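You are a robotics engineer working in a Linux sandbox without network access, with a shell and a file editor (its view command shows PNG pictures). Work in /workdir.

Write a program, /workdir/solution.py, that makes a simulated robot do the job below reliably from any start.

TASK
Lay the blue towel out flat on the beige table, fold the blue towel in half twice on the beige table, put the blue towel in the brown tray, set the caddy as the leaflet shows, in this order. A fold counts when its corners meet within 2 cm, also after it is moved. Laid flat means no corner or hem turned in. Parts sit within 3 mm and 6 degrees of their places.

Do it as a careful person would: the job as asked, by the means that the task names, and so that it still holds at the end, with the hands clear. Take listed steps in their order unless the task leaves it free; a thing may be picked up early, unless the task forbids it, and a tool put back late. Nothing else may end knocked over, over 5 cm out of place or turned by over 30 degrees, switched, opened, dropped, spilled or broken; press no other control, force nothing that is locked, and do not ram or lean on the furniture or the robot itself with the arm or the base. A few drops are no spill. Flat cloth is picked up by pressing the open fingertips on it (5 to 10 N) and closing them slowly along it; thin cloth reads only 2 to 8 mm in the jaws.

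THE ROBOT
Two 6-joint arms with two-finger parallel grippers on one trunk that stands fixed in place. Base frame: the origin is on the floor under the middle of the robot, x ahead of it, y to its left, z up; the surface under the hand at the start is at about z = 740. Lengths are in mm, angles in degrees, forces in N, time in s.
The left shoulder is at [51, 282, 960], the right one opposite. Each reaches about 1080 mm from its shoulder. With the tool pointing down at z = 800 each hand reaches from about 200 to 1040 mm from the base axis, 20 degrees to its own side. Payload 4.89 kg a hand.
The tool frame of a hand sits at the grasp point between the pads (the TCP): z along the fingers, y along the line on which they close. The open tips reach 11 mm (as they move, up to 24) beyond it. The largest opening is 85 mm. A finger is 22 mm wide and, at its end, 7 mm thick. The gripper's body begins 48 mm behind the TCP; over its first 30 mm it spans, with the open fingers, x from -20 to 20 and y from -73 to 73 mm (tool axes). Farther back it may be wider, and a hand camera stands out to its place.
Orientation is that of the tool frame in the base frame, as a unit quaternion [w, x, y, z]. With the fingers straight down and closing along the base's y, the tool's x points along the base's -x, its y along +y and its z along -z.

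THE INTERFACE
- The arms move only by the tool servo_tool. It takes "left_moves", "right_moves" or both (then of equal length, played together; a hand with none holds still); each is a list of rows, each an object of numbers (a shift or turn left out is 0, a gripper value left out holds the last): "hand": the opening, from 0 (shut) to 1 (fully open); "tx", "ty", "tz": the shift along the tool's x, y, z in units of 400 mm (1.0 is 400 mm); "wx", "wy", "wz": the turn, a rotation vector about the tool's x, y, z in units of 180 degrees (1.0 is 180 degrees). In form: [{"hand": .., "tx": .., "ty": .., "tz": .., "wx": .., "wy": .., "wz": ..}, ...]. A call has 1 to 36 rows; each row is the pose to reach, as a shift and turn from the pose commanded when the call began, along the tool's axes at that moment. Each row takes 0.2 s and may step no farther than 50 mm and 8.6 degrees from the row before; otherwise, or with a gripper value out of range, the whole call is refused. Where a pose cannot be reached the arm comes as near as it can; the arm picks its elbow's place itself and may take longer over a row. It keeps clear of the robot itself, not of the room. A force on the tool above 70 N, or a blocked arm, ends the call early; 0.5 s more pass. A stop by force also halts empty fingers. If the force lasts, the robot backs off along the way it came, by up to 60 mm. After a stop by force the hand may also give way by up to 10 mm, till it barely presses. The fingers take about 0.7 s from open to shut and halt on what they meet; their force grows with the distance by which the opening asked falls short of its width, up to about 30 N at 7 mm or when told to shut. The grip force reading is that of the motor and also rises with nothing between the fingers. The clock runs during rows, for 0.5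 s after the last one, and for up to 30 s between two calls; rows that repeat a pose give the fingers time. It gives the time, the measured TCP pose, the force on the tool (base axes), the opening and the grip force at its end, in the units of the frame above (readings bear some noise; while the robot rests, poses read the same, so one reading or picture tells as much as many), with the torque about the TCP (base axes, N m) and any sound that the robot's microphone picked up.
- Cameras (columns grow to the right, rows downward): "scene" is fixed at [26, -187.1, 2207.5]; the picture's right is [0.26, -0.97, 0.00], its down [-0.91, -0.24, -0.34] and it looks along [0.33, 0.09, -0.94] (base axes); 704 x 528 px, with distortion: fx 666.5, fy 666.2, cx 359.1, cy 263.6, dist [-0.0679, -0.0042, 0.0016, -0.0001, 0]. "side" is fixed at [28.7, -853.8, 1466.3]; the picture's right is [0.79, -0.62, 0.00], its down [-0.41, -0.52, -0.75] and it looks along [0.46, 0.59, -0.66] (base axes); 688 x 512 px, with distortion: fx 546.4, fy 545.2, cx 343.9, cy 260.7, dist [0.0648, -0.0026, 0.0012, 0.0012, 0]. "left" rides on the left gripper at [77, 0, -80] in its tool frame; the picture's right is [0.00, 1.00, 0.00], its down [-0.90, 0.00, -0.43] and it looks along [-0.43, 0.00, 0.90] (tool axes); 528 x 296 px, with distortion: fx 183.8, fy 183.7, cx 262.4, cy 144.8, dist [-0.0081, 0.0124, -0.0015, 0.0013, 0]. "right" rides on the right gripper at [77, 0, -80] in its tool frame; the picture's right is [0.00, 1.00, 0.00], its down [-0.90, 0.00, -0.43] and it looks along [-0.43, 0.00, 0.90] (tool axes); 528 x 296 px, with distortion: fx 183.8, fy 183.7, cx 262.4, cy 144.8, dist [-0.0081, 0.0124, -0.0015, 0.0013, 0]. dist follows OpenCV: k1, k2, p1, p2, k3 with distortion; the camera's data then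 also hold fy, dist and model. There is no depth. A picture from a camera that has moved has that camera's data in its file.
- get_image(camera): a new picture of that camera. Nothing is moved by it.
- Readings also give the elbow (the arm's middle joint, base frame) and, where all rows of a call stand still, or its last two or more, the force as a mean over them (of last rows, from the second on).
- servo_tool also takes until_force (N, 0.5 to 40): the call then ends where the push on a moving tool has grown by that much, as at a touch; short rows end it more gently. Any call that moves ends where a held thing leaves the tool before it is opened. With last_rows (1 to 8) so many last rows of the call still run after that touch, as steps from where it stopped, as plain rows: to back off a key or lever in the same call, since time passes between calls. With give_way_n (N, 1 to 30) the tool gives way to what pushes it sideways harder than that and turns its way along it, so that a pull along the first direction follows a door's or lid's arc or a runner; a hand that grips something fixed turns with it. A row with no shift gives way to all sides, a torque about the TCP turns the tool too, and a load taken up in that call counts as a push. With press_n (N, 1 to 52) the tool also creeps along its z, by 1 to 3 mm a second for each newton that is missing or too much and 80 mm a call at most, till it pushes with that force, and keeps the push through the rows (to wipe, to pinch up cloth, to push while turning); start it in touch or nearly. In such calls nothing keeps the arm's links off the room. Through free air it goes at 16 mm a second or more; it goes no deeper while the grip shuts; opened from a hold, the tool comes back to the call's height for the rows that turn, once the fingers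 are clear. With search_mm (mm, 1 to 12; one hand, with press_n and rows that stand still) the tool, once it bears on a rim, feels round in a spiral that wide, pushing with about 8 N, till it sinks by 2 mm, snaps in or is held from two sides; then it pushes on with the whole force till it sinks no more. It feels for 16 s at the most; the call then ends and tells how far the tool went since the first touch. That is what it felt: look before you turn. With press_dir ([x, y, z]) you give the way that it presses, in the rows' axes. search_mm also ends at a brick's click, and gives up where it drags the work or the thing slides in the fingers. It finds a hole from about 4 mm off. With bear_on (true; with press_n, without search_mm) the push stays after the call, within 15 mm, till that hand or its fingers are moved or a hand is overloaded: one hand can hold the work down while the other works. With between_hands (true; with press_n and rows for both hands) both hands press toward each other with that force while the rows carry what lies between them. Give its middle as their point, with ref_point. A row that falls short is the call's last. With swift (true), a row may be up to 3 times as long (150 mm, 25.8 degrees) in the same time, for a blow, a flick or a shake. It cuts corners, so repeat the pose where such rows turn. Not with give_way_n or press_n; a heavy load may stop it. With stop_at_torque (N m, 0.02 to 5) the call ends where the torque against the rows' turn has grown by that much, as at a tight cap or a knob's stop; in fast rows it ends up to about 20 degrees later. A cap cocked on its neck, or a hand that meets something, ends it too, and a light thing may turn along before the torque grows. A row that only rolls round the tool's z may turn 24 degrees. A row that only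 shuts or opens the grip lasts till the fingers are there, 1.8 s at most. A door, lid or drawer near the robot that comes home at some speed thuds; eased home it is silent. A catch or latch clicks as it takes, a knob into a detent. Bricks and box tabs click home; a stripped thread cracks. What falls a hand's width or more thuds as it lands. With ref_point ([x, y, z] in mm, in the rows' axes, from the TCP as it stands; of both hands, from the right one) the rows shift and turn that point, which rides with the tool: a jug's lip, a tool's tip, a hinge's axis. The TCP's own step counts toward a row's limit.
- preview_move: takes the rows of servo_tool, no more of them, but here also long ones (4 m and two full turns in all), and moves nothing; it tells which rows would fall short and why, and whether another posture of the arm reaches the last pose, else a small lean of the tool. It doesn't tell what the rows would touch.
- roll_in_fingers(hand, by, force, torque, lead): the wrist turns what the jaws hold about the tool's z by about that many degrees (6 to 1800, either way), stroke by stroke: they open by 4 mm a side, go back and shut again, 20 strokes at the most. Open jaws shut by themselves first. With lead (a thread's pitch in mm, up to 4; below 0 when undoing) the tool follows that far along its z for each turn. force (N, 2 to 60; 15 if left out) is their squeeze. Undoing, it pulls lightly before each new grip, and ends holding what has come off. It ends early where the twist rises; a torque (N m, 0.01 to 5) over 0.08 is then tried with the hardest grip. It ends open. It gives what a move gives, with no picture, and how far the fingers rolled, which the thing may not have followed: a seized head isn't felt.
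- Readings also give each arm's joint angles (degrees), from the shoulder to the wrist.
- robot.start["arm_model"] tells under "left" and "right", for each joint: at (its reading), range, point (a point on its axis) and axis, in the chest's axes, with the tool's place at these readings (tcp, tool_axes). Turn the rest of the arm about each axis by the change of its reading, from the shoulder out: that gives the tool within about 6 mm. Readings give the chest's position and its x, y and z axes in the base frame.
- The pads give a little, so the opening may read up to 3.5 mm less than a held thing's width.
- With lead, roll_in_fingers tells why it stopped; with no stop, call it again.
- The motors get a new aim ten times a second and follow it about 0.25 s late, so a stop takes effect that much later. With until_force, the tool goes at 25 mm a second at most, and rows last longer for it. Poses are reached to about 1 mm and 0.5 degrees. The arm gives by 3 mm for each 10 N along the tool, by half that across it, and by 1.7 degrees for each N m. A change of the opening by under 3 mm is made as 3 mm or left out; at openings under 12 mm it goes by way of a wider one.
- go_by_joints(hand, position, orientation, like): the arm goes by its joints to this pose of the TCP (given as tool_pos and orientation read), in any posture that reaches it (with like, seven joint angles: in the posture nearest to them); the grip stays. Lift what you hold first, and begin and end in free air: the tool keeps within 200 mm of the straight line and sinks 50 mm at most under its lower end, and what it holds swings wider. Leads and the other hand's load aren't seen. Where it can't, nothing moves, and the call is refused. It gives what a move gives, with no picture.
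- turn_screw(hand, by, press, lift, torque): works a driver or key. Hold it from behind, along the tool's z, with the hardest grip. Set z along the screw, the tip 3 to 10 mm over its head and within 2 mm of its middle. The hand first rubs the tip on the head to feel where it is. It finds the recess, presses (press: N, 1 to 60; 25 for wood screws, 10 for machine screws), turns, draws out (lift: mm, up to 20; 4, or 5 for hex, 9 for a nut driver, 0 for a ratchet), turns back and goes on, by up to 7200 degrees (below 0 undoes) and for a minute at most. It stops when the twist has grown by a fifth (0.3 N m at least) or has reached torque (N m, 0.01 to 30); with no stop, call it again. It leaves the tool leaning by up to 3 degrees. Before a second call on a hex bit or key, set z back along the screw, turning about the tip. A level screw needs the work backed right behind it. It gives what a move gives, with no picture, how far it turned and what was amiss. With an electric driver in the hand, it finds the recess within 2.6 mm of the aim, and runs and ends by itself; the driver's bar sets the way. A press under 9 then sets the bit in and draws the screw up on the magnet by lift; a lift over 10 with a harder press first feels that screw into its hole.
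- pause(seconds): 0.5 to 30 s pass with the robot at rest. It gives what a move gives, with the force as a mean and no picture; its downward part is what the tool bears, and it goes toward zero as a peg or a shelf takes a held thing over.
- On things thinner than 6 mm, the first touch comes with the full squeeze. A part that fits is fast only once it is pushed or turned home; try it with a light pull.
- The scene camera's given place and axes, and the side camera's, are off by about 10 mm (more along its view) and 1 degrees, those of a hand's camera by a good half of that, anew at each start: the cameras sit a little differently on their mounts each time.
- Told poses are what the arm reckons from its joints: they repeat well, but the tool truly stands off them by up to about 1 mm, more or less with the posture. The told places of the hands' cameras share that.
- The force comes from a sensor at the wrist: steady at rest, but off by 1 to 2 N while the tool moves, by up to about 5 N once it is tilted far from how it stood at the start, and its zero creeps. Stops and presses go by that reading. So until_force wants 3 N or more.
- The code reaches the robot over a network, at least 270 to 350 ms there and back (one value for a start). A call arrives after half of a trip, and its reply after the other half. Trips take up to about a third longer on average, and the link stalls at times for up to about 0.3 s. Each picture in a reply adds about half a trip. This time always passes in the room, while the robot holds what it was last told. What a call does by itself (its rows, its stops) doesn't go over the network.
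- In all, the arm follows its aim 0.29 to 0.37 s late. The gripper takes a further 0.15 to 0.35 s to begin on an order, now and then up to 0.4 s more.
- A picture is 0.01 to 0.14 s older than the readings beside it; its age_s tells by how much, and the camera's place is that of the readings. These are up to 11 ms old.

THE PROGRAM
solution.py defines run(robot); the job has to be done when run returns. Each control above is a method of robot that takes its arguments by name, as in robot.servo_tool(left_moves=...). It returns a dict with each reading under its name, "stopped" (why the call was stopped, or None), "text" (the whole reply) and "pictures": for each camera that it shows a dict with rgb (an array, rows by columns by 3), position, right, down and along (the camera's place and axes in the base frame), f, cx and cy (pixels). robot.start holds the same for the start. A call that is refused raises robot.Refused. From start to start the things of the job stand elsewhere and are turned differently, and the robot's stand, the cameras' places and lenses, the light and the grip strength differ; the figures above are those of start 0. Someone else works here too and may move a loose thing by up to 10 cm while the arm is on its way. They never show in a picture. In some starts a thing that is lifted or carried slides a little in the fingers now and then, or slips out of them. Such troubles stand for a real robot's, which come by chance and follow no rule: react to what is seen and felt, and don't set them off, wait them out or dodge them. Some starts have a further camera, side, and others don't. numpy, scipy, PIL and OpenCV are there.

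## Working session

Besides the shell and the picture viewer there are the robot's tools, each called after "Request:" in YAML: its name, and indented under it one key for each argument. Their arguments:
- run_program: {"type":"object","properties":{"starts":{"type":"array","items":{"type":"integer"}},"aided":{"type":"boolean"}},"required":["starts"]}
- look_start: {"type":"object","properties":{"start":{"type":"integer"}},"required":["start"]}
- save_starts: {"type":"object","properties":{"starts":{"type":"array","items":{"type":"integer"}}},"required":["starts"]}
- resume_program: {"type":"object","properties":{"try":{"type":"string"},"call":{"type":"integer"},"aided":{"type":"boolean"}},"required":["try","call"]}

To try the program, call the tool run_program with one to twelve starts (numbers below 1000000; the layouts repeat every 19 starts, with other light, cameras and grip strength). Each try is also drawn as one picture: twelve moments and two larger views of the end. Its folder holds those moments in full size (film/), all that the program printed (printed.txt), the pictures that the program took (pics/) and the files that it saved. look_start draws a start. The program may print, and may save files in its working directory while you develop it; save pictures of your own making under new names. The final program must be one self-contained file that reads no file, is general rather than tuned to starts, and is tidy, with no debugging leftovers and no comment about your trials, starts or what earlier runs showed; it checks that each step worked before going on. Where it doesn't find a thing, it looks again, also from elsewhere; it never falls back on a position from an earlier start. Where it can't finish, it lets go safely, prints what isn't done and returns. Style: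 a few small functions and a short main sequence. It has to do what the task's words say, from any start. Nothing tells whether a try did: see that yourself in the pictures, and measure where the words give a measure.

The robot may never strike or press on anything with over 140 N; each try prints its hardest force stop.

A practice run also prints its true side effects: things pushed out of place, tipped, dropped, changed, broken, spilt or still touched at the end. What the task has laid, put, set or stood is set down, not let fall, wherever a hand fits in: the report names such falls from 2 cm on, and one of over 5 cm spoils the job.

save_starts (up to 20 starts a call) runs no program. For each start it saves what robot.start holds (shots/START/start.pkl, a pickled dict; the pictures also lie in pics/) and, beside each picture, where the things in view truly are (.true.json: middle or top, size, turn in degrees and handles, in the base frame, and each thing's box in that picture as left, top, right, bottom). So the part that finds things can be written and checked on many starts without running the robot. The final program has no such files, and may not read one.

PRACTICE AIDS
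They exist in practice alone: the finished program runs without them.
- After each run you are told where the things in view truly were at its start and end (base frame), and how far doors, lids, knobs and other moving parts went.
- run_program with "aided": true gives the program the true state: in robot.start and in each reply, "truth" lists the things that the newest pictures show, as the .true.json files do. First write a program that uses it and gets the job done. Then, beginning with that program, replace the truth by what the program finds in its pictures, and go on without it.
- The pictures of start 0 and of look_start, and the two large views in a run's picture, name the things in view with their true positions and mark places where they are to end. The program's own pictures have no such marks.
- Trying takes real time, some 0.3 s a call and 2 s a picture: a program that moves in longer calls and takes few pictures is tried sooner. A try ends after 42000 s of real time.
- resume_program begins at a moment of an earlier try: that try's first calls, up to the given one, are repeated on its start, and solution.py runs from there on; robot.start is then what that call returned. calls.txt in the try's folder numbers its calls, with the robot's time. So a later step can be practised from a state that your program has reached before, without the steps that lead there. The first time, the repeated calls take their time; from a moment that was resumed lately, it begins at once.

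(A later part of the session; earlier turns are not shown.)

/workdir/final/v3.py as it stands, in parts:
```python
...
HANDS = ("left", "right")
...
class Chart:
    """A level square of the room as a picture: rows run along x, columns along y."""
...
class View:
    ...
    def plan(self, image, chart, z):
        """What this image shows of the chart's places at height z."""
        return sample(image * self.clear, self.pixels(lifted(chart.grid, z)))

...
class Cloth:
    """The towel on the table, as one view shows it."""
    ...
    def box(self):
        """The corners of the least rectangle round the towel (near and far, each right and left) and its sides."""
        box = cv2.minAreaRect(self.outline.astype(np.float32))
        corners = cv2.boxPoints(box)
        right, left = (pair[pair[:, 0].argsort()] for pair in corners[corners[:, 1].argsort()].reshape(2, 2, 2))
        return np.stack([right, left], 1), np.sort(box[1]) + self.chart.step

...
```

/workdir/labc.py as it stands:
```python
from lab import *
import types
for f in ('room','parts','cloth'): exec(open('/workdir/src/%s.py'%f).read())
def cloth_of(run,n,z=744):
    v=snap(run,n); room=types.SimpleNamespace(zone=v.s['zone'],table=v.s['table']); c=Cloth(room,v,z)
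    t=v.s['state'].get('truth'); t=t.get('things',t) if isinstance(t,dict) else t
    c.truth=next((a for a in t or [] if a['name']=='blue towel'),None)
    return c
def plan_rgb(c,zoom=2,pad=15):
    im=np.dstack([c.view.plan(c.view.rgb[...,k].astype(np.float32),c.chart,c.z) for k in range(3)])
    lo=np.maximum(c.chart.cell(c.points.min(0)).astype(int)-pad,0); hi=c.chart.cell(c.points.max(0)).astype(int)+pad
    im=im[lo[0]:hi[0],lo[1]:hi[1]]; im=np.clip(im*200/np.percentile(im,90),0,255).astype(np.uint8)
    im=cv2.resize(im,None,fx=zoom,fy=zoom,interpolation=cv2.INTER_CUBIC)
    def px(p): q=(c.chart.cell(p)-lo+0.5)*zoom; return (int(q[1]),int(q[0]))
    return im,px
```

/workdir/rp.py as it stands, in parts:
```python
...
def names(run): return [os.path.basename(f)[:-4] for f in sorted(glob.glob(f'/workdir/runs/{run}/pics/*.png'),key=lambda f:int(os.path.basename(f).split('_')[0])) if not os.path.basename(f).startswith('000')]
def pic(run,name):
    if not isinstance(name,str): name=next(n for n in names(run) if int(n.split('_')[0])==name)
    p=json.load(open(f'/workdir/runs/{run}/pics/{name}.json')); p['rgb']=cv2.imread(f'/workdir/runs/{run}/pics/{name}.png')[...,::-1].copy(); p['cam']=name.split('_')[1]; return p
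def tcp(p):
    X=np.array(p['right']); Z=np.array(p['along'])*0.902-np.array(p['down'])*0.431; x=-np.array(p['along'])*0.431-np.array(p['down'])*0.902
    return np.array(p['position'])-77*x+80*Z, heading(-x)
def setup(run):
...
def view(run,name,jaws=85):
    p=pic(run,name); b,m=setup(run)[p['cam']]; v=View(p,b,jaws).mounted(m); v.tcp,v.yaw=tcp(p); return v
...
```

Request:
run_program:
  starts: [138,139,140,141,142,143,144,145,146,147,148,149]

```text
start 138: the program ran to its end; ended at 1366 s after 604 calls; force stops 0; side effects: none; picture: runs/041_start138/film.png
truly, at the start (base frame, mm): blue towel middle [747.0, -122.0, 761.0], its own corners [[688.0, -149.0, 743.0], [821.0, -169.0, 743.0], [768.0, 47.0, 744.0], [667.0, -187.0, 762.0]], 30% lying open; beige table top [878.0, -100.0, 740.0], turned -90.0 degrees; brown tray top [718.0, -480.0, 745.0], turned -90.0 degrees; tooth mug middle [646.0, 451.0, 784.0], turned -36.0 degrees; bud jar middle [802.0, 433.0, 775.0], turned -83.0 degrees; jar lid middle [621.0, 244.0, 754.0], turned 17.0 degrees; guest soap dish middle [680.0, 83.0, 751.0], turned 149.0 degrees; pink guest soap middle [732.0, 226.0, 752.0], turned -6.0 degrees; towel tray middle [718.0, -480.0, 757.0], turned -90.0 degrees; basin caddy middle [838.0, 265.0, 749.0], turned -90.0 degrees
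truly, at the end (base frame, mm): blue towel middle [725.0, -488.0, 757.0], its own corners [[830.0, -537.0, 773.0], [843.0, -527.0, 764.0], [841.0, -539.0, 756.0], [843.0, -538.0, 750.0]], 26% lying open; beige table top [878.0, -100.0, 740.0], turned -90.0 degrees; brown tray top [718.0, -480.0, 745.0], turned -90.0 degrees; tooth mug middle [837.0, 343.0, 792.0], turned -35.0 degrees; bud jar middle [838.0, 264.0, 783.0], turned -82.0 degrees; jar lid middle [839.0, 264.0, 825.0], turned 16.0 degrees; guest soap dish middle [838.0, 186.0, 759.0], turned 91.0 degrees; pink guest soap middle [838.0, 187.0, 772.0], turned 90.0 degrees; towel tray middle [718.0, -480.0, 757.0], turned -90.0 degrees
Beginning again with the towel, as the folded towel is askew.
Beginning again with the towel, as the towel is not in view.
The job is done.

start 139: the program ran to its end; ended at 644 s after 313 calls; force stops 0; side effects: none; picture: runs/041_start139/film.png
truly, at the start (base frame, mm): blue towel middle [738.0, -102.0, 764.0], its own corners [[683.0, -113.0, 743.0], [782.0, -194.0, 743.0], [785.0, 32.0, 743.0], [636.0, -149.0, 766.0]], 26% lying open; beige table top [878.0, -100.0, 740.0], turned -90.0 degrees; brown tray top [718.0, -480.0, 745.0], turned -90.0 degrees; tooth mug middle [622.0, 208.0, 784.0], turned 124.0 degrees; bud jar middle [729.0, 250.0, 775.0], turned -102.0 degrees; jar lid middle [721.0, 450.0, 754.0], turned -85.0 degrees; guest soap dish middle [743.0, 75.0, 751.0], turned -38.0 degrees; pink guest soap middle [643.0, 303.0, 752.0], turned 180.0 degrees; basin caddy middle [838.0, 265.0, 749.0], turned -90.0 degrees; towel tray middle [718.0, -480.0, 757.0], turned -90.0 degrees
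truly, at the end (base frame, mm): blue towel middle [722.0, -490.0, 757.0], its own corners [[825.0, -537.0, 775.0], [837.0, -537.0, 767.0], [834.0, -541.0, 755.0], [836.0, -539.0, 748.0]], 26% lying open; beige table top [878.0, -100.0, 740.0], turned -90.0 degrees; brown tray top [718.0, -480.0, 745.0], turned -90.0 degrees; tooth mug middle [838.0, 341.0, 792.0], turned 123.0 degrees; bud jar middle [838.0, 264.0, 783.0], turned -108.0 degrees; jar lid middle [838.0, 264.0, 825.0], turned -85.0 degrees; guest soap dish middle [838.0, 187.0, 759.0], turned -90.0 degrees; pink guest soap middle [839.0, 185.0, 772.0], turned -88.0 degrees; towel tray middle [718.0, -480.0, 757.0], turned -90.0 degrees
The job is done.

start 140: the program ran to its end; ended at 661 s after 310 calls; force stops 0; side effects: none; picture: runs/041_start140/film.png
truly, at the start (base frame, mm): blue towel middle [754.0, -72.0, 762.0], its own corners [[685.0, -58.0, 743.0], [785.0, -153.0, 744.0], [846.0, 44.0, 743.0], [643.0, -48.0, 761.0]], 27% lying open; beige table top [828.0, -50.0, 740.0], turned -90.0 degrees; brown tray top [668.0, -430.0, 745.0], turned -90.0 degrees; tooth mug middle [680.0, 301.0, 784.0], turned -88.0 degrees; bud jar middle [676.0, 424.0, 775.0], turned 100.0 degrees; jar lid middle [574.0, 450.0, 754.0], turned -107.0 degrees; guest soap dish middle [558.0, 64.0, 751.0], turned -135.0 degrees; pink guest soap middle [681.0, 197.0, 752.0], turned 24.0 degrees; basin caddy middle [788.0, 315.0, 749.0], turned -90.0 degrees; towel tray middle [668.0, -430.0, 757.0], turned -90.0 degrees
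truly, at the end (base frame, mm): blue towel middle [665.0, -436.0, 757.0], its own corners [[770.0, -486.0, 767.0], [780.0, -492.0, 759.0], [781.0, -489.0, 753.0], [767.0, -493.0, 748.0]], 26% lying open; beige table top [828.0, -50.0, 740.0], turned -90.0 degrees; brown tray top [668.0, -430.0, 745.0], turned -90.0 degrees; tooth mug middle [788.0, 392.0, 792.0], turned -87.0 degrees; bud jar middle [788.0, 314.0, 783.0], turned 100.0 degrees; jar lid middle [788.0, 314.0, 825.0], turned -106.0 degrees; guest soap dish middle [788.0, 237.0, 759.0], turned -90.0 degrees; pink guest soap middle [789.0, 237.0, 772.0], turned 90.0 degrees; towel tray middle [668.0, -430.0, 757.0], turned -90.0 degrees
The job is done.

start 141: the program ran to its end; ended at 631 s after 311 calls; force stops 0; side effects: none; picture: runs/041_start141/film.png
truly, at the start (base frame, mm): blue towel middle [515.0, -273.0, 764.0], its own corners [[449.0, -251.0, 743.0], [538.0, -364.0, 748.0], [625.0, -196.0, 743.0], [408.0, -203.0, 743.0]], 24% lying open; beige table top [578.0, -300.0, 740.0], turned -90.0 degrees; brown tray top [418.0, -680.0, 745.0], turned -90.0 degrees; tooth mug middle [427.0, 100.0, 784.0], turned -172.0 degrees; bud jar middle [343.0, 38.0, 775.0], turned -153.0 degrees; jar lid middle [306.0, 190.0, 754.0], turned 161.0 degrees; guest soap dish middle [472.0, 269.0, 751.0], turned -172.0 degrees; pink guest soap middle [395.0, -56.0, 752.0], turned 84.0 degrees; basin caddy middle [538.0, 65.0, 749.0], turned -90.0 degrees; leaflet middle [724.0, -150.0, 873.0], turned -86.0 degrees; towel tray middle [418.0, -680.0, 757.0], turned -90.0 degrees
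truly, at the end (base frame, mm): blue towel middle [416.0, -696.0, 757.0], its own corners [[531.0, -739.0, 748.0], [535.0, -734.0, 752.0], [535.0, -742.0, 759.0], [531.0, -741.0, 769.0]], 26% lying open; beige table top [578.0, -300.0, 740.0], turned -90.0 degrees; brown tray top [418.0, -680.0, 745.0], turned -90.0 degrees; tooth mug middle [539.0, 143.0, 792.0], turned -173.0 degrees; bud jar middle [539.0, 64.0, 783.0], turned -154.0 degrees; jar lid middle [539.0, 65.0, 825.0], turned 158.0 degrees; guest soap dish middle [539.0, -13.0, 759.0], turned -90.0 degrees; pink guest soap middle [539.0, -14.0, 772.0], turned 90.0 degrees; towel tray middle [418.0, -680.0, 757.0], turned -90.0 degrees; basin caddy middle [538.0, 65.0, 749.0], turned -90.0 degrees; pack of kitchen rolls middle [625.0, -1212.0, 1060.0], turned -89.0 degrees
The job is done.

start 142: the program ran to its end; ended at 1016 s after 448 calls; force stops 0; side effects: none; picture: runs/041_start142/film.png
truly, at the start (base frame, mm): blue towel middle [510.0, -305.0, 762.0], its own corners [[442.0, -283.0, 743.0], [532.0, -392.0, 746.0], [642.0, -239.0, 743.0], [411.0, -215.0, 743.0]], 26% lying open; beige table top [578.0, -300.0, 740.0], turned -90.0 degrees; brown tray top [418.0, -680.0, 745.0], turned -90.0 degrees; tooth mug middle [510.0, -119.0, 784.0], turned 99.0 degrees; bud jar middle [407.0, 92.0, 775.0], turned 150.0 degrees; jar lid middle [289.0, 187.0, 754.0], turned -178.0 degrees; guest soap dish middle [388.0, -111.0, 751.0], turned -42.0 degrees; pink guest soap middle [258.0, 92.0, 752.0], turned 137.0 degrees; basin caddy middle [538.0, 65.0, 749.0], turned -90.0 degrees; leaflet middle [749.0, -231.0, 873.0], turned -89.0 degrees; towel tray middle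 [418.0, -680.0, 757.0], turned -90.0 degrees
truly, at the end (base frame, mm): blue towel middle [418.0, -687.0, 759.0], its own corners [[523.0, -741.0, 754.0], [524.0, -747.0, 748.0], [511.0, -746.0, 766.0], [527.0, -748.0, 757.0]], 25% lying open; beige table top [578.0, -300.0, 740.0], turned -90.0 degrees; brown tray top [418.0, -680.0, 745.0], turned -90.0 degrees; tooth mug middle [545.0, 137.0, 792.0], turned 95.0 degrees; bud jar middle [539.0, 59.0, 783.0], turned 151.0 degrees; jar lid middle [540.0, 58.0, 825.0], turned 178.0 degrees; guest soap dish middle [533.0, -17.0, 759.0], turned -94.0 degrees; pink guest soap middle [534.0, -17.0, 772.0], turned -94.0 degrees; towel tray middle [418.0, -680.0, 757.0], turned -90.0 degrees; basin caddy middle [539.0, 59.0, 749.0], turned -94.0 degrees; pack of kitchen rolls middle [625.0, -1212.0, 1060.0], turned -89.0 degrees
Beginning again with the towel, as the corners of the first fold don't meet.
The job is done.

start 143: the program ran to its end; ended at 937 s after 415 calls; force stops 0; side effects: none; picture: runs/041_start143/film.png
truly, at the start (base frame, mm): blue towel middle [538.0, -129.0, 763.0], its own corners [[468.0, -106.0, 743.0], [558.0, -212.0, 743.0], [668.0, -65.0, 743.0], [437.0, -50.0, 751.0]], 25% lying open; beige table top [678.0, -100.0, 740.0], turned -90.0 degrees; brown tray top [518.0, -480.0, 745.0], turned -90.0 degrees; tooth mug middle [534.0, 100.0, 784.0], turned 86.0 degrees; bud jar middle [352.0, 281.0, 775.0], turned 167.0 degrees; jar lid middle [527.0, 320.0, 754.0], turned -74.0 degrees; guest soap dish middle [511.0, 427.0, 751.0], turned -64.0 degrees; pink guest soap middle [411.0, 189.0, 752.0], turned -180.0 degrees; basin caddy middle [638.0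, 265.0, 749.0], turned -90.0 degrees; leaflet middle [862.0, 64.0, 873.0], turned -81.0 degrees
truly, at the end (base frame, mm): blue towel middle [517.0, -490.0, 756.0], its own corners [[636.0, -535.0, 755.0], [628.0, -539.0, 750.0], [626.0, -535.0, 767.0], [640.0, -532.0, 761.0]], 26% lying open; beige table top [678.0, -100.0, 740.0], turned -90.0 degrees; brown tray top [518.0, -480.0, 745.0], turned -90.0 degrees; tooth mug middle [644.0, 339.0, 792.0], turned 90.0 degrees; bud jar middle [640.0, 262.0, 783.0], turned 164.0 degrees; jar lid middle [640.0, 262.0, 825.0], turned -77.0 degrees; guest soap dish middle [635.0, 185.0, 759.0], turned -94.0 degrees; pink guest soap middle [634.0, 185.0, 772.0], turned -93.0 degrees; towel tray middle [518.0, -480.0, 757.0], turned -90.0 degrees; basin caddy middle [639.0, 262.0, 749.0], turned -94.0 degrees
The job is done.

start 144: the program ran to its end; ended at 701 s after 330 calls; force stops 0; side effects: none; picture: runs/041_start144/film.png
truly, at the start (base frame, mm): blue towel middle [556.0, -44.0, 765.0], its own corners [[485.0, -49.0, 743.0], [601.0, -134.0, 743.0], [621.0, 85.0, 744.0], [434.0, -46.0, 756.0]], 25% lying open; beige table top [728.0, -50.0, 740.0], turned -90.0 degrees; brown tray top [568.0, -430.0, 745.0], turned -90.0 degrees; tooth mug middle [533.0, 99.0, 784.0], turned -64.0 degrees; bud jar middle [418.0, 99.0, 775.0], turned 18.0 degrees; jar lid middle [539.0, 318.0, 754.0], turned -129.0 degrees; guest soap dish middle [489.0, 486.0, 751.0], turned 122.0 degrees; pink guest soap middle [629.0, 160.0, 752.0], turned -88.0 degrees; basin caddy middle [688.0, 315.0, 749.0], turned -90.0 degrees; towel tray middle [568.0, -430.0, 757.0], turned -90.0 degrees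; leaflet middle [904.0, 52.0, 873.0], turned -92.0 degrees
truly, at the end (base frame, mm): blue towel middle [576.0, -440.0, 757.0], its own corners [[675.0, -499.0, 767.0], [684.0, -494.0, 765.0], [683.0, -496.0, 756.0], [686.0, -497.0, 748.0]], 25% lying open; beige table top [728.0, -50.0, 740.0], turned -90.0 degrees; brown tray top [568.0, -430.0, 745.0], turned -90.0 degrees; tooth mug middle [699.0, 391.0, 792.0], turned -67.0 degrees; bud jar middle [695.0, 313.0, 783.0], turned 21.0 degrees; jar lid middle [695.0, 313.0, 825.0], turned -132.0 degrees; guest soap dish middle [690.0, 237.0, 759.0], turned 87.0 degrees; pink guest soap middle [691.0, 235.0, 772.0], turned -94.0 degrees; towel tray middle [568.0, -430.0, 757.0], turned -90.0 degrees; basin caddy middle [694.0, 314.0, 749.0], turned -93.0 degrees
The job is done.

start 145: the program ran to its end; ended at 958 s after 441 calls; force stops 0; side effects: none; picture: runs/041_start145/film.png
truly, at the start (base frame, mm): blue towel middle [754.0, -186.0, 763.0], its own corners [[695.0, -188.0, 743.0], [800.0, -259.0, 744.0], [835.0, -60.0, 743.0], [643.0, -213.0, 759.0]], 27% lying open; beige table top [928.0, -150.0, 740.0], turned -90.0 degrees; brown tray top [768.0, -530.0, 745.0], turned -90.0 degrees; tooth mug middle [731.0, 210.0, 784.0], turned -166.0 degrees; bud jar middle [666.0, 361.0, 775.0], turned -157.0 degrees; jar lid middle [757.0, 322.0, 754.0], turned -36.0 degrees; guest soap dish middle [625.0, 260.0, 751.0], turned -112.0 degrees; pink guest soap middle [728.0, 39.0, 752.0], turned 32.0 degrees; basin caddy middle [888.0, 215.0, 749.0], turned -90.0 degrees; towel tray middle [768.0, -530.0, 757.0], turned -90.0 degrees
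truly, at the end (base frame, mm): blue towel middle [762.0, -545.0, 757.0], its own corners [[863.0, -594.0, 770.0], [874.0, -598.0, 765.0], [867.0, -602.0, 758.0], [869.0, -602.0, 752.0]], 25% lying open; beige table top [928.0, -150.0, 740.0], turned -90.0 degrees; brown tray top [768.0, -530.0, 745.0], turned -90.0 degrees; tooth mug middle [899.0, 289.0, 792.0], turned -170.0 degrees; bud jar middle [894.0, 211.0, 783.0], turned -156.0 degrees; jar lid middle [894.0, 211.0, 825.0], turned -39.0 degrees; guest soap dish middle [890.0, 134.0, 759.0], turned -93.0 degrees; pink guest soap middle [889.0, 134.0, 772.0], turned 86.0 degrees
Beginning again with the towel, as its lowest layer may have slid out of the fingers.
Beginning again with the towel, as the towel is not in view.
The job is done.

start 146: the program ran to its end; ended at 1268 s after 560 calls; force stops 0; side effects: none; picture: runs/041_start146/film.png
truly, at the start (base frame, mm): blue towel middle [769.0, -116.0, 760.0], its own corners [[703.0, -119.0, 743.0], [811.0, -208.0, 743.0], [879.0, 15.0, 744.0], [671.0, -131.0, 769.0]], 30% lying open; beige table top [878.0, -100.0, 740.0], turned -90.0 degrees; brown tray top [718.0, -480.0, 745.0], turned -90.0 degrees; tooth mug middle [658.0, 22.0, 784.0], turned 4.0 degrees; bud jar middle [683.0, 128.0, 775.0], turned -29.0 degrees; jar lid middle [592.0, 442.0, 754.0], turned 98.0 degrees; guest soap dish middle [608.0, 253.0, 751.0], turned 97.0 degrees; pink guest soap middle [705.0, 349.0, 752.0], turned -116.0 degrees; basin caddy middle [838.0, 265.0, 749.0], turned -90.0 degrees
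truly, at the end (base frame, mm): blue towel middle [733.0, -487.0, 757.0], its own corners [[833.0, -544.0, 772.0], [839.0, -547.0, 766.0], [842.0, -546.0, 754.0], [840.0, -546.0, 748.0]], 26% lying open; beige table top [878.0, -100.0, 740.0], turned -90.0 degrees; brown tray top [718.0, -480.0, 745.0], turned -90.0 degrees; tooth mug middle [838.0, 343.0, 792.0], turned 3.0 degrees; bud jar middle [838.0, 265.0, 783.0], turned -28.0 degrees; jar lid middle [838.0, 266.0, 825.0], turned 97.0 degrees; guest soap dish middle [839.0, 187.0, 759.0], turned 90.0 degrees; pink guest soap middle [839.0, 187.0, 772.0], turned -89.0 degrees; towel tray middle [718.0, -480.0, 757.0], turned -90.0 degrees
Beginning again with the towel, as the corners of the first fold don't meet.
The job is done.

start 147: the program ran to its end; ended at 1340 s after 584 calls; force stops 0; side effects: none; picture: runs/041_start147/film.png
truly, at the start (base frame, mm): blue towel middle [446.0, -318.0, 760.0], its own corners [[369.0, -328.0, 743.0], [498.0, -412.0, 745.0], [545.0, -172.0, 744.0], [328.0, -320.0, 765.0]], 32% lying open; beige table top [578.0, -300.0, 740.0], turned -90.0 degrees; brown tray top [418.0, -680.0, 745.0], turned -90.0 degrees; tooth mug middle [456.0, -132.0, 784.0], turned 65.0 degrees; bud jar middle [361.0, -165.0, 775.0], turned -38.0 degrees; jar lid middle [401.0, 221.0, 754.0], turned -89.0 degrees; guest soap dish middle [316.0, -16.0, 751.0], turned 12.0 degrees; pink guest soap middle [302.0, 219.0, 752.0], turned 94.0 degrees; basin caddy middle [538.0, 65.0, 749.0], turned -90.0 degrees; leaflet middle [796.0, -169.0, 873.0], turned -85.0 degrees; towel tray middle [418.0, -680.0, 757.0], turned -90.0 degrees
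truly, at the end (base frame, mm): blue towel middle [419.0, -684.0, 759.0], its own corners [[520.0, -732.0, 748.0], [525.0, -736.0, 753.0], [513.0, -743.0, 761.0], [513.0, -741.0, 767.0]], 25% lying open; beige table top [578.0, -300.0, 740.0], turned -90.0 degrees; brown tray top [418.0, -680.0, 745.0], turned -90.0 degrees; tooth mug middle [538.0, 143.0, 792.0], turned 65.0 degrees; bud jar middle [538.0, 65.0, 783.0], turned -38.0 degrees; jar lid middle [538.0, 65.0, 825.0], turned 8.0 degrees; guest soap dish middle [539.0, -12.0, 759.0], turned 90.0 degrees; pink guest soap middle [539.0, -11.0, 772.0], turned 90.0 degrees; towel tray middle [418.0, -680.0, 757.0], turned -90.0 degrees; basin caddy middle [538.0, 65.0, 749.0], turned -90.0 degrees; pack of kitchen rolls middle [625.0, -1212.0, 1060.0], turned -89.0 degrees
Beginning again with the towel, as the left arm fell short.
Beginning again with the towel, as the folded towel is askew.
Beginning again with the towel, as the towel is not in view.
The job is done.

start 148: the program ran to its end; ended at 1161 s after 523 calls; force stops 0; side effects: none; picture: runs/041_start148/film.png
truly, at the start (base frame, mm): blue towel middle [470.0, -167.0, 761.0], its own corners [[406.0, -183.0, 743.0], [536.0, -240.0, 743.0], [535.0, -24.0, 743.0], [345.0, -184.0, 743.0]], 28% lying open; beige table top [628.0, -150.0, 740.0], turned -90.0 degrees; brown tray top [468.0, -530.0, 745.0], turned -90.0 degrees; tooth mug middle [524.0, 5.0, 784.0], turned -100.0 degrees; bud jar middle [461.0, 173.0, 775.0], turned -68.0 degrees; jar lid middle [438.0, 268.0, 754.0], turned 109.0 degrees; guest soap dish middle [334.0, 242.0, 751.0], turned 2.0 degrees; pink guest soap middle [367.0, 81.0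, 752.0], turned 84.0 degrees; basin caddy middle [588.0, 215.0, 749.0], turned -90.0 degrees; towel tray middle [468.0, -530.0, 757.0], turned -90.0 degrees; leaflet middle [838.0, 64.0, 873.0], turned -100.0 degrees
truly, at the end (base frame, mm): blue towel middle [467.0, -538.0, 757.0], its own corners [[573.0, -595.0, 748.0], [578.0, -593.0, 756.0], [579.0, -600.0, 763.0], [571.0, -598.0, 769.0]], 26% lying open; beige table top [628.0, -150.0, 740.0], turned -90.0 degrees; brown tray top [468.0, -530.0, 745.0], turned -90.0 degrees; tooth mug middle [589.0, 292.0, 792.0], turned -100.0 degrees; bud jar middle [588.0, 214.0, 783.0], turned -68.0 degrees; jar lid middle [588.0, 214.0, 825.0], turned 109.0 degrees; guest soap dish middle [588.0, 136.0, 759.0], turned 90.0 degrees; pink guest soap middle [588.0, 137.0, 772.0], turned 89.0 degrees; towel tray middle [468.0, -530.0, 757.0], turned -90.0 degrees; basin caddy middle [588.0, 215.0, 749.0], turned -90.0 degrees
Beginning again with the towel, as the corners of the first fold don't meet.
The job is done.

start 149: the program ran to its end; ended at 576 s after 291 calls; force stops 0; side effects: none; picture: runs/041_start149/film.png
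truly, at the start (base frame, mm): blue towel middle [469.0, -171.0, 760.0], its own corners [[419.0, -192.0, 743.0], [532.0, -197.0, 743.0], [506.0, -5.0, 743.0], [359.0, -218.0, 756.0]], 31% lying open; beige table top [628.0, -150.0, 740.0], turned -90.0 degrees; brown tray top [468.0, -530.0, 745.0], turned -90.0 degrees; tooth mug middle [519.0, 23.0, 784.0], turned -11.0 degrees; bud jar middle [331.0, 328.0, 775.0], turned 66.0 degrees; jar lid middle [423.0, 344.0, 754.0], turned 4.0 degrees; guest soap dish middle [352.0, -14.0, 751.0], turned -31.0 degrees; pink guest soap middle [436.0, 227.0, 752.0], turned -17.0 degrees; basin caddy middle [588.0, 215.0, 749.0], turned -90.0 degrees; leaflet middle [783.0, 3.0, 873.0], turned -95.0 degrees; towel tray middle [468.0, -530.0, 757.0], turned -90.0 degrees
truly, at the end (base frame, mm): blue towel middle [481.0, -543.0, 757.0], its own corners [[586.0, -598.0, 766.0], [595.0, -591.0, 765.0], [592.0, -604.0, 755.0], [595.0, -604.0, 750.0]], 26% lying open; beige table top [628.0, -150.0, 740.0], turned -90.0 degrees; brown tray top [468.0, -530.0, 745.0], turned -90.0 degrees; tooth mug middle [588.0, 293.0, 792.0], turned -11.0 degrees; bud jar middle [588.0, 214.0, 783.0], turned 65.0 degrees; jar lid middle [588.0, 215.0, 825.0], turned 4.0 degrees; guest soap dish middle [588.0, 137.0, 759.0], turned -90.0 degrees; pink guest soap middle [588.0, 137.0, 772.0], turned 89.0 degrees; towel tray middle [468.0, -530.0, 757.0], turned -90.0 degrees; basin caddy middle [588.0, 215.0, 749.0], turned -90.0 degrees
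The job is done.
```

```bash
cd /workdir; cmp solution.py final/v3.py && cmp solution.py runs/041_start138/solution.py && echo same; python3 - <<'E'
import numpy as np
from scipy.spatial.distance import pdist
# start: towel corners, caddy (x,y,turn) or None, mug, jar, lid, dish(x,y,turn), soap(x,y,turn)
D={
138:([[830,-537,773],[843,-527,764],[841,-539,756],[843,-538,750]],None,(837,343),(838,264),(839,264),(838,186,91),(838,187,90)),
139:([[825,-537,775],[837,-537,767],[834,-541,755],[836,-539,748]],None,(838,341),(838,264),(838,264),(838,187,-90),(839,185,-88)),
140:([[770,-486,767],[780,-492,759],[781,-489,753],[767,-493,748]],None,(788,392),(788,314),(788,314),(788,237,-90),(789,237,90)),
141:([[531,-739,748],[535,-734,752],[535,-742,759],[531,-741,769]],(538,65,-90),(539,143),(539,64),(539,65),(539,-13,-90),(539,-14,90)),
142:([[523,-741,754],[524,-747,748],[511,-746,766],[527,-748,757]],(539,59,-94),(545,137),(539,59),(540,58),(533,-17,-94),(534,-17,-94)),
143:([[636,-535,755],[628,-539,750],[626,-535,767],[640,-532,761]],(639,262,-94),(644,339),(640,262),(640,262),(635,185,-94),(634,185,-93)),
144:([[675,-499,767],[684,-494,765],[683,-496,756],[686,-497,748]],(694,314,-93),(699,391),(695,313),(695,313),(690,237,87),(691,235,-94)),
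145:([[863,-594,770],[874,-598,765],[867,-602,758],[869,-602,752]],None,(899,289),(894,211),(894,211),(890,134,-93),(889,134,86)),
146:([[833,-544,772],[839,-547,766],[842,-546,754],[840,-546,748]],None,(838,343),(838,265),(838,266),(839,187,90),(839,187,-89)),
147:([[520,-732,748],[525,-736,753],[513,-743,761],[513,-741,767]],(538,65,-90),(538,143),(538,65),(538,65),(539,-12,90),(539,-11,90)),
148:([[573,-595,748],[578,-593,756],[579,-600,763],[571,-598,769]],(588,215,-90),(589,292),(588,214),(588,214),(588,136,90),(588,137,89)),
149:([[586,-598,766],[595,-591,765],[592,-604,755],[595,-604,750]],(588,215,-90),(588,293),(588,214),(588,215),(588,137,-90),(588,137,89))}
for k,(c,cad,mug,jar,lid,dish,soap) in D.items():
    c=np.array(c,float); src='told'
    if cad is None:
        d=np.subtract(mug,dish[:2]); cad=(*np.mean([mug,jar,dish[:2]],0),np.degrees(np.arctan2(d[1],d[0]))-180); src='inferred'
    u=-np.array([np.cos(np.radians(cad[2])),np.sin(np.radians(cad[2]))]); o=np.array(cad[:2])
    off=[np.linalg.norm(np.array(p[:2])-o-u*s) for p,s in ((mug,77.5),(jar,0),(lid,0),(dish,-77),(soap,-77))]
    turn=[abs((p[2]-cad[2]+90)%180-90) for p in (dish,soap)]
    print(k,'corners xy %.1f  xyz %.1f'%(pdist(c[:,:2]).max(),pdist(c).max()),'| parts',np.round(off,1),'turn',np.round(turn,1),'caddy',src)
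E
ls runs/041_start138/film; python3 -c "
from PIL import Image; print(Image.open('/workdir/runs/041_start138/film.png').size)"
```

```text
same
138 corners xy 16.4  xyz 26.4 | parts [1.2 0.5 1.4 1.3 0.4] turn [0.6 0.4] caddy inferred
139 corners xy 12.0  xyz 29.2 | parts [0.5 0.  0.  0.  2.2] turn [0. 2.] caddy inferred
140 corners xy 14.6  xyz 20.5 | parts [0.2 0.3 0.3 0.3 1.1] turn [0. 0.] caddy inferred
141 corners xy 8.1  xyz 21.1 | parts [1.1 1.4 1.  1.4 2.2] turn [0 0] caddy told
142 corners xy 16.1  xyz 22.2 | parts [0.9 0.  1.4 1.  0.9] turn [0 0] caddy told
143 corners xy 14.3  xyz 17.7 | parts [0.5 1.  1.  1.4 0.4] turn [0 1] caddy told
144 corners xy 11.2  xyz 22.0 | parts [1.  1.4 1.4 0.1 2.3] turn [0 1] caddy told
145 corners xy 11.7  xyz 20.6 | parts [0.3 0.5 0.5 0.5 1. ] turn [0.3 0.7] caddy inferred
146 corners xy 9.2  xyz 25.1 | parts [0.5 0.3 1.1 1.  1. ] turn [0.4 0.6] caddy inferred
147 corners xy 13.9  xyz 22.2 | parts [0.5 0.  0.  1.  1.4] turn [0 0] caddy told
148 corners xy 8.6  xyz 21.3 | parts [1.1 1.  1.  2.  1. ] turn [0 1] caddy told
149 corners xy 13.3  xyz 19.8 | parts [0.5 1.  0.  1.  1. ] turn [0 1] caddy told
00_0s.png
01_36s.png
02_95s.png
03_138s.png
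04_202s.png
05_322s.png
06_453s.png
07_710s.png
08_834s.png
09_977s.png
10_1206s.png
11_1366s.png
(1280, 1000)
```

View /workdir/runs/041_start139/film.png

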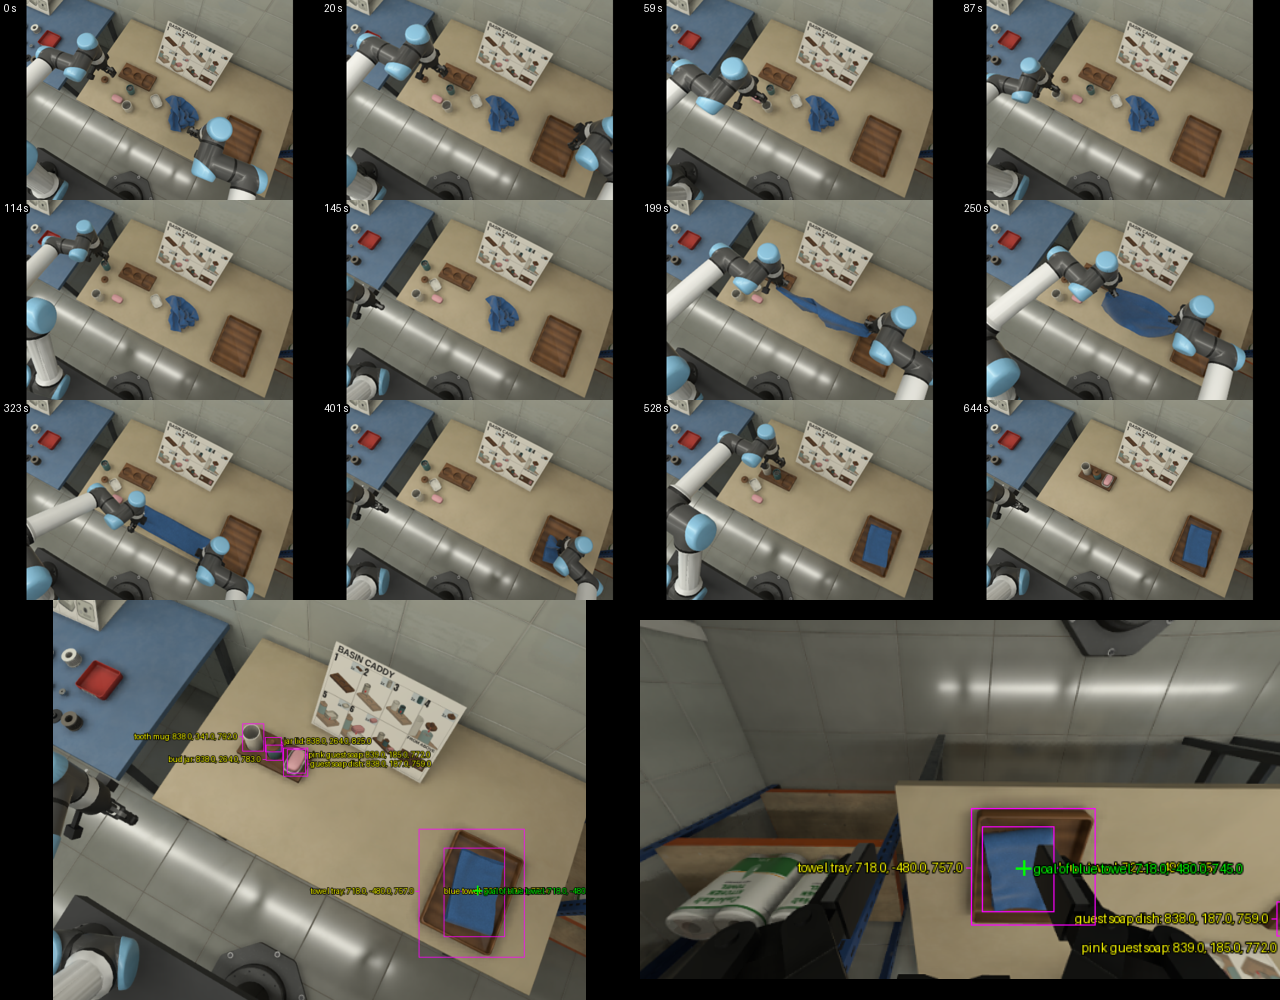

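```bash
cd /workdir && cat > an21.py <<'E'
from rp import *
import io,contextlib
rows=[]
for k in range(138,150):
    run='041_start%d'%k; ns=[n for n in names(run) if n.split('_')[1] in HANDS]; tb=setup(run)['table']
    room=types.SimpleNamespace(zone=tb.mean(0)-(160,0),table=tb)
    found={}
    for n in ns[::-1]:
        z=tcp(pic(run,n))[0][2]
        if z<980 or z>1270: continue
        v=view(run,n)
        try: c=Cloth(room,v,744 if 'strip' in found else 750)
        except Trouble: continue
        if not c.whole: continue
        s=c.box()[1]; in_tray=c.middle[1]<tb.mean(0)[1]-290
        tag='tray' if in_tray and s[1]<270 else 'packet' if s[1]<270 else 'strip' if s[0]<180 else 'flat' if c.spread>0.95 else None
        want=['tray','packet','strip','flat'][len(found)]
        if tag==want:
            ch=Chart(c.middle,260,2.0)
            im=np.dstack([v.plan(v.rgb[...,i].astype(np.float32),ch,c.z) for i in range(3)]).clip(0,255).astype(np.uint8)[::-1,::-1].copy()
            cv2.putText(im,'%d %s'%(k,tag),(4,16),0,0.55,(255,255,0),1); found[tag]=im
            if tag=='flat': print(k,n,'flat sides',s.round(),'area share %.3f'%c.spread); break
    rows.append(np.vstack([cv2.resize(found.get(t,np.zeros((9,9,3),np.uint8)),(240,240),interpolation=cv2.INTER_AREA) for t in('flat','strip','packet','tray')]))
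for i in (0,1): cv2.imwrite('v/stages%d.png'%i,np.hstack(rows[6*i:6*i+6])[...,::-1])
ends=[]
for k in range(138,150):
    run='041_start%d'%k; n=[n for n in names(run) if n.endswith('left')][-1]; im=cv2.resize(pic(run,n)['rgb'][:200,130:400],(405,300),interpolation=cv2.INTER_CUBIC)
    cv2.putText(im,str(k),(4,20),0,0.7,(255,255,0),2); ends.append(im)
cv2.imwrite('v/ends.png',np.vstack([np.hstack(ends[i:i+4]) for i in(0,4,8)])[...,::-1])
E
timeout 560 python3 an21.py
```

```text
138 455_right flat sides [285. 466.] area share 1.029
139 154_right flat sides [289. 462.] area share 1.029
140 158_right flat sides [287. 463.] area share 1.025
141 164_right flat sides [286. 462.] area share 1.017
142 301_right flat sides [288. 462.] area share 1.024
143 266_right flat sides [287. 462.] area share 1.018
144 182_right flat sides [285. 460.] area share 1.007
145 289_right flat sides [288. 462.] area share 1.021
146 437_right flat sides [285. 462.] area share 1.017
147 440_right flat sides [286. 461.] area share 1.020
148 389_right flat sides [287. 463.] area share 1.014
149 137_right flat sides [285. 460.] area share 1.020
```

View /workdir/v/stages0.png

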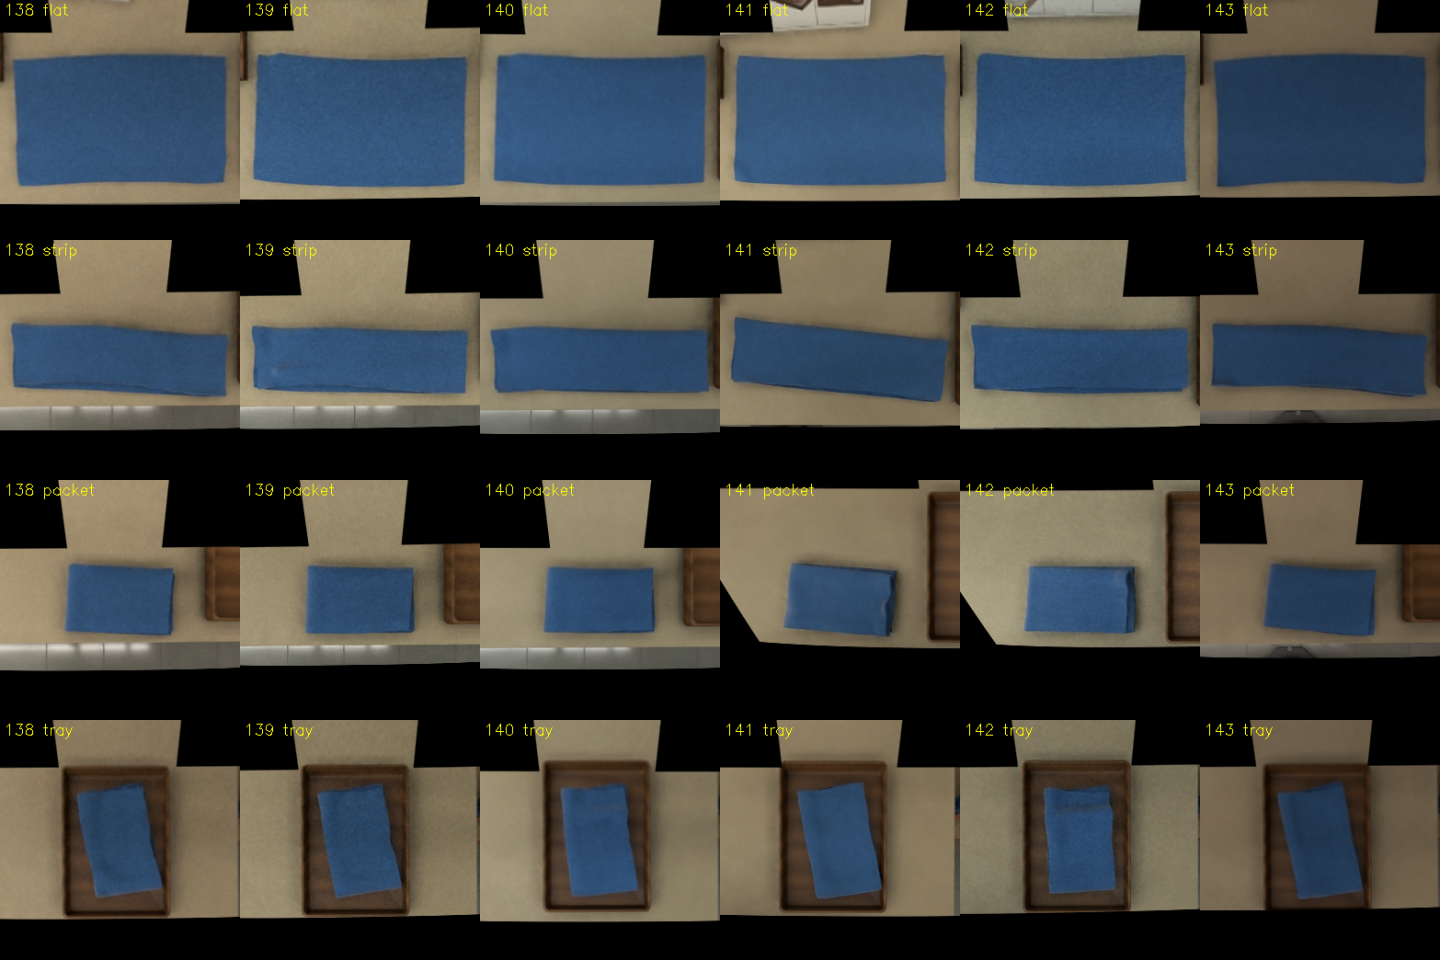

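View /workdir/v/stages1.png

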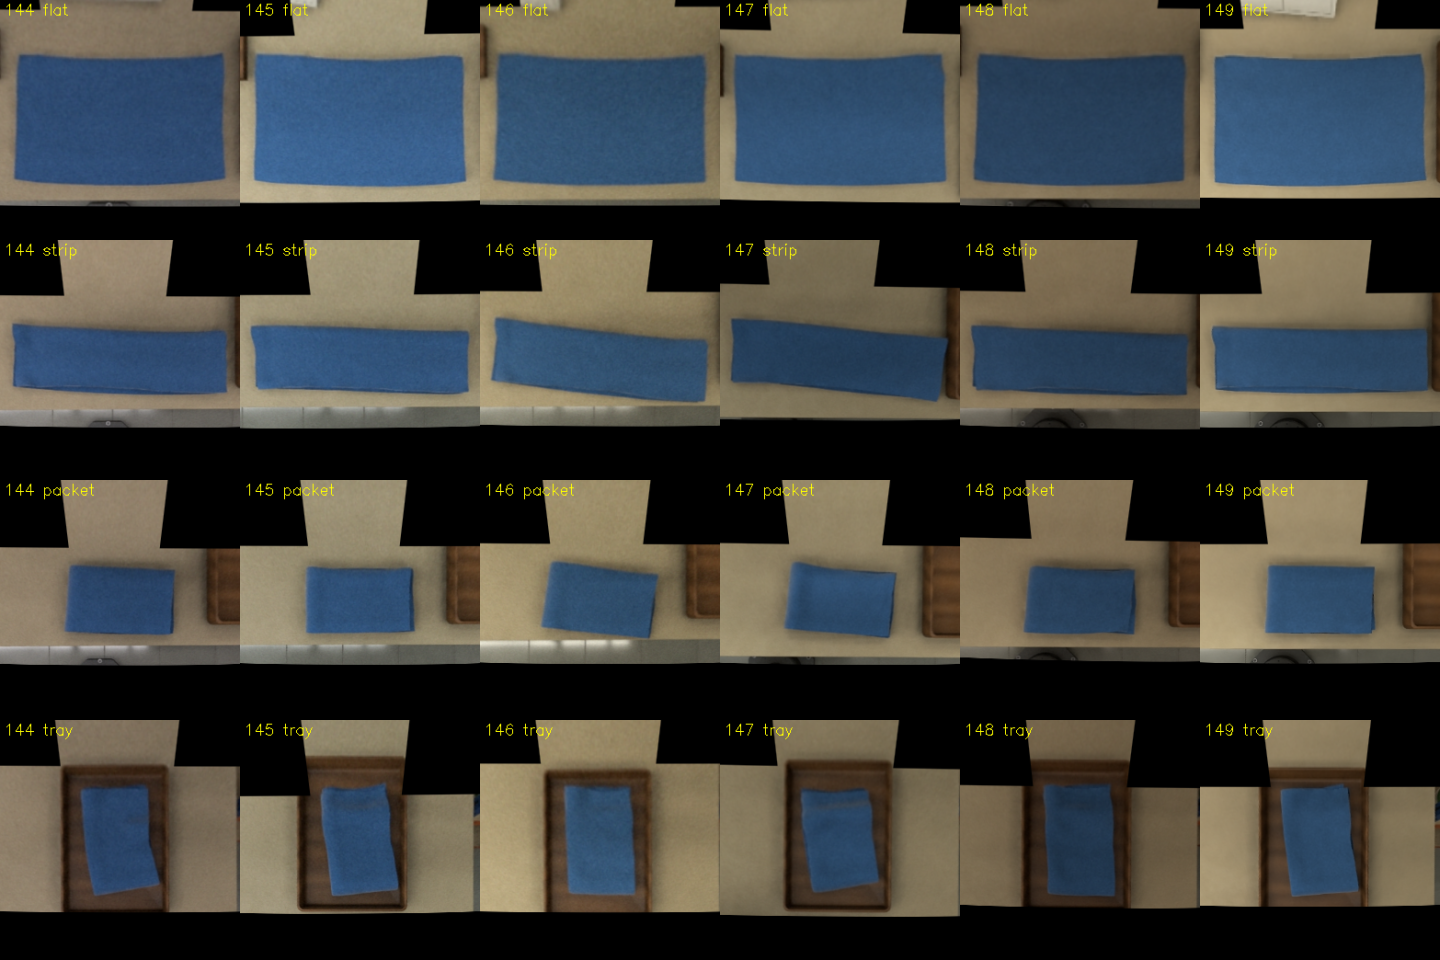

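View /workdir/v/ends.png

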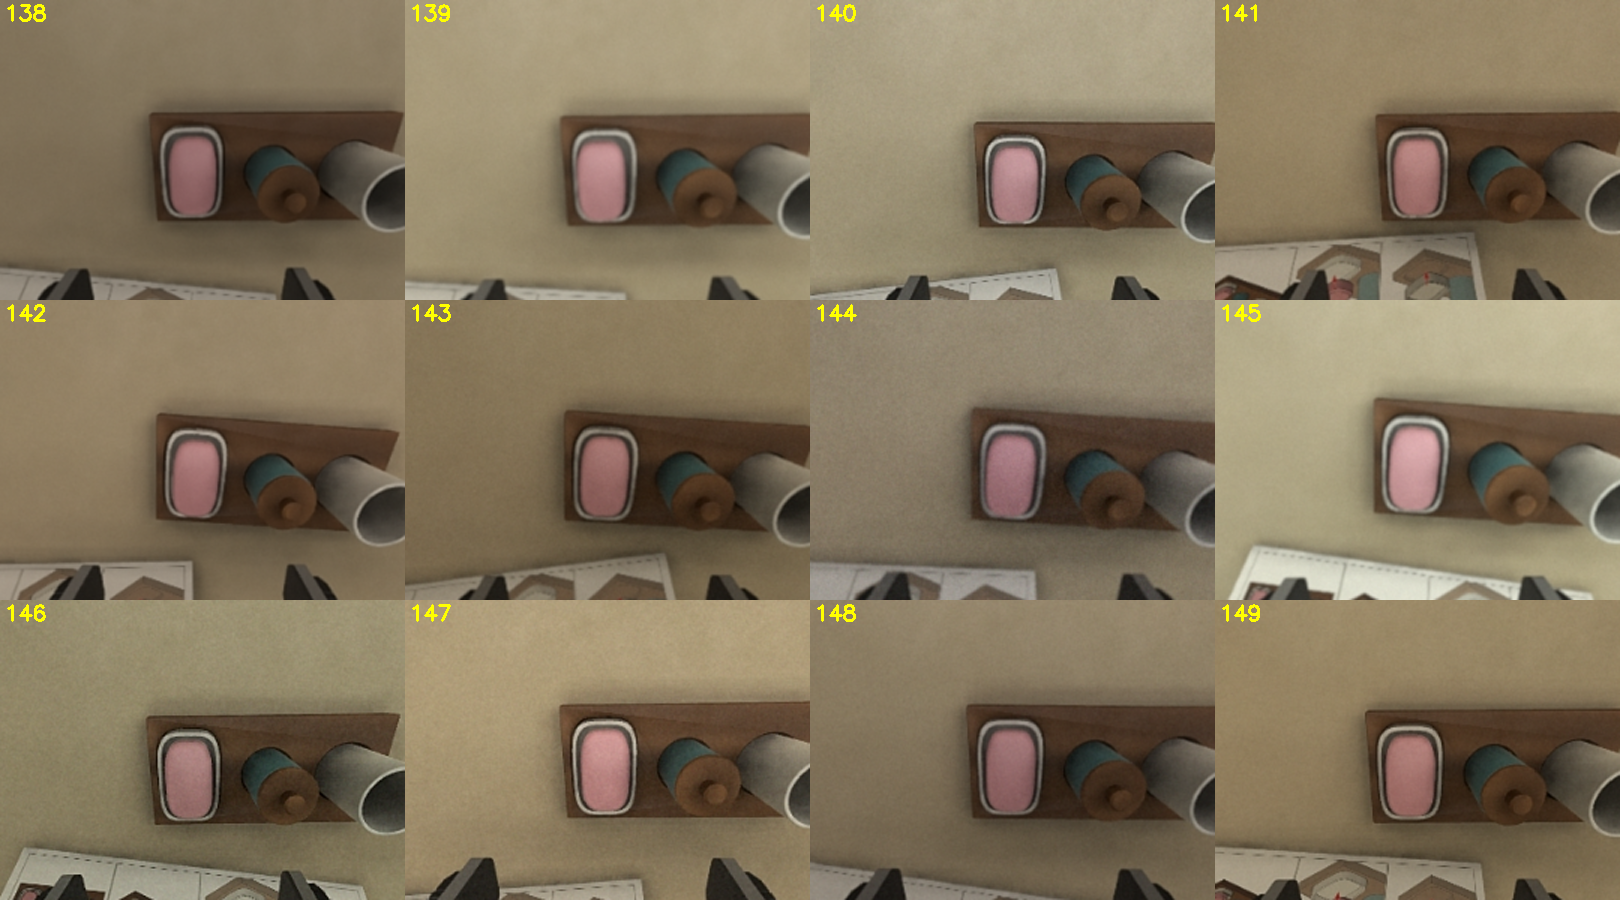

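```bash
cd /workdir && cmp solution.py runs/041_start149/solution.py && echo "identical to the tested file"; python3 lint.py solution.py; grep -nE "open\(|pickle|truth|\bsay\(|peek\(|corners_now|TODO|debug|trial|start [0-9]|run [0-9]" solution.py; grep -nE "^(import|from) " solution.py; grep -nE "^\s*#" solution.py | cut -c1-150
```

```text
identical to the tested file
undefined set()
6:import contextlib
7:import copy
8:import itertools
9:import math
10:from collections import namedtuple
12:import cv2
13:import numpy as np
14:from scipy import ndimage, optimize, spatial
15:from scipy.spatial.transform import Rotation
31:# ---------------------------------------------------------------- geometry
101:# ---------------------------------------------------------------- motion
207:# ---------------------------------------------------------------- pictures
209:# Colours as log(red / green) and log(blue / green), counted from the table's own beige.
323:# ---------------------------------------------------------------- rigid things
449:# ---------------------------------------------------------------- the room
598:# ---------------------------------------------------------------- the caddy's parts
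600:# span: what the jaws close on; tips: the fingertips' height above the foot; turn: the hand's yaw from the part's
601:# length; side: how far to the hand's left the part's middle lies; play: how much wider the jaws open.
607:# A part is carried this much higher over other things than over the table, in case it slides down in the fingers.
832:# ---------------------------------------------------------------- seeing the towel
834:# A pointed place of the towel's outline: where it is, which way the cloth lies, and the share of cloth around it.
943:# ---------------------------------------------------------------- handling the towel
945:# How far inside the cloth's edge the inner finger stands for lifting, and the outer one outside it.
949:# No new attempt with the towel is begun after so many seconds.
1178:# ---------------------------------------------------------------- seeing the layers
1180:# The towel folded twice: where its corners meet, and the ways from there along its length and its width.
1245:# ---------------------------------------------------------------- folding the towel
1247:# For an edge of so many layers: how far in it is pinched, and how far from its corner; how far its corner comes to
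1248:# lie beyond the fingertips and beside them once it is let go; how much higher than half its way it is swung.
1252:# The second fold makes the inner layers creep out by twice this, so the first one lays its hem this far aside.
1255:# A pinched edge on its way from start to end, near the corner that it is to meet; aside leads along the edge.
1360:# ---------------------------------------------------------------- putting the towel in the tray
1362:# Where the inner finger stands on the packet to lift it: how far inward of its corners, and how far aside.
1364:# The fingertips' way into the tray, as (run from its middle, height over its floor, lean). It lays the folded end
1365:# first and goes back at the last, so that the loose end is not tucked under.
1368:# The jaws read at least this much while a loop of all four layers is well within them.
1458:# ---------------------------------------------------------------- the job
```

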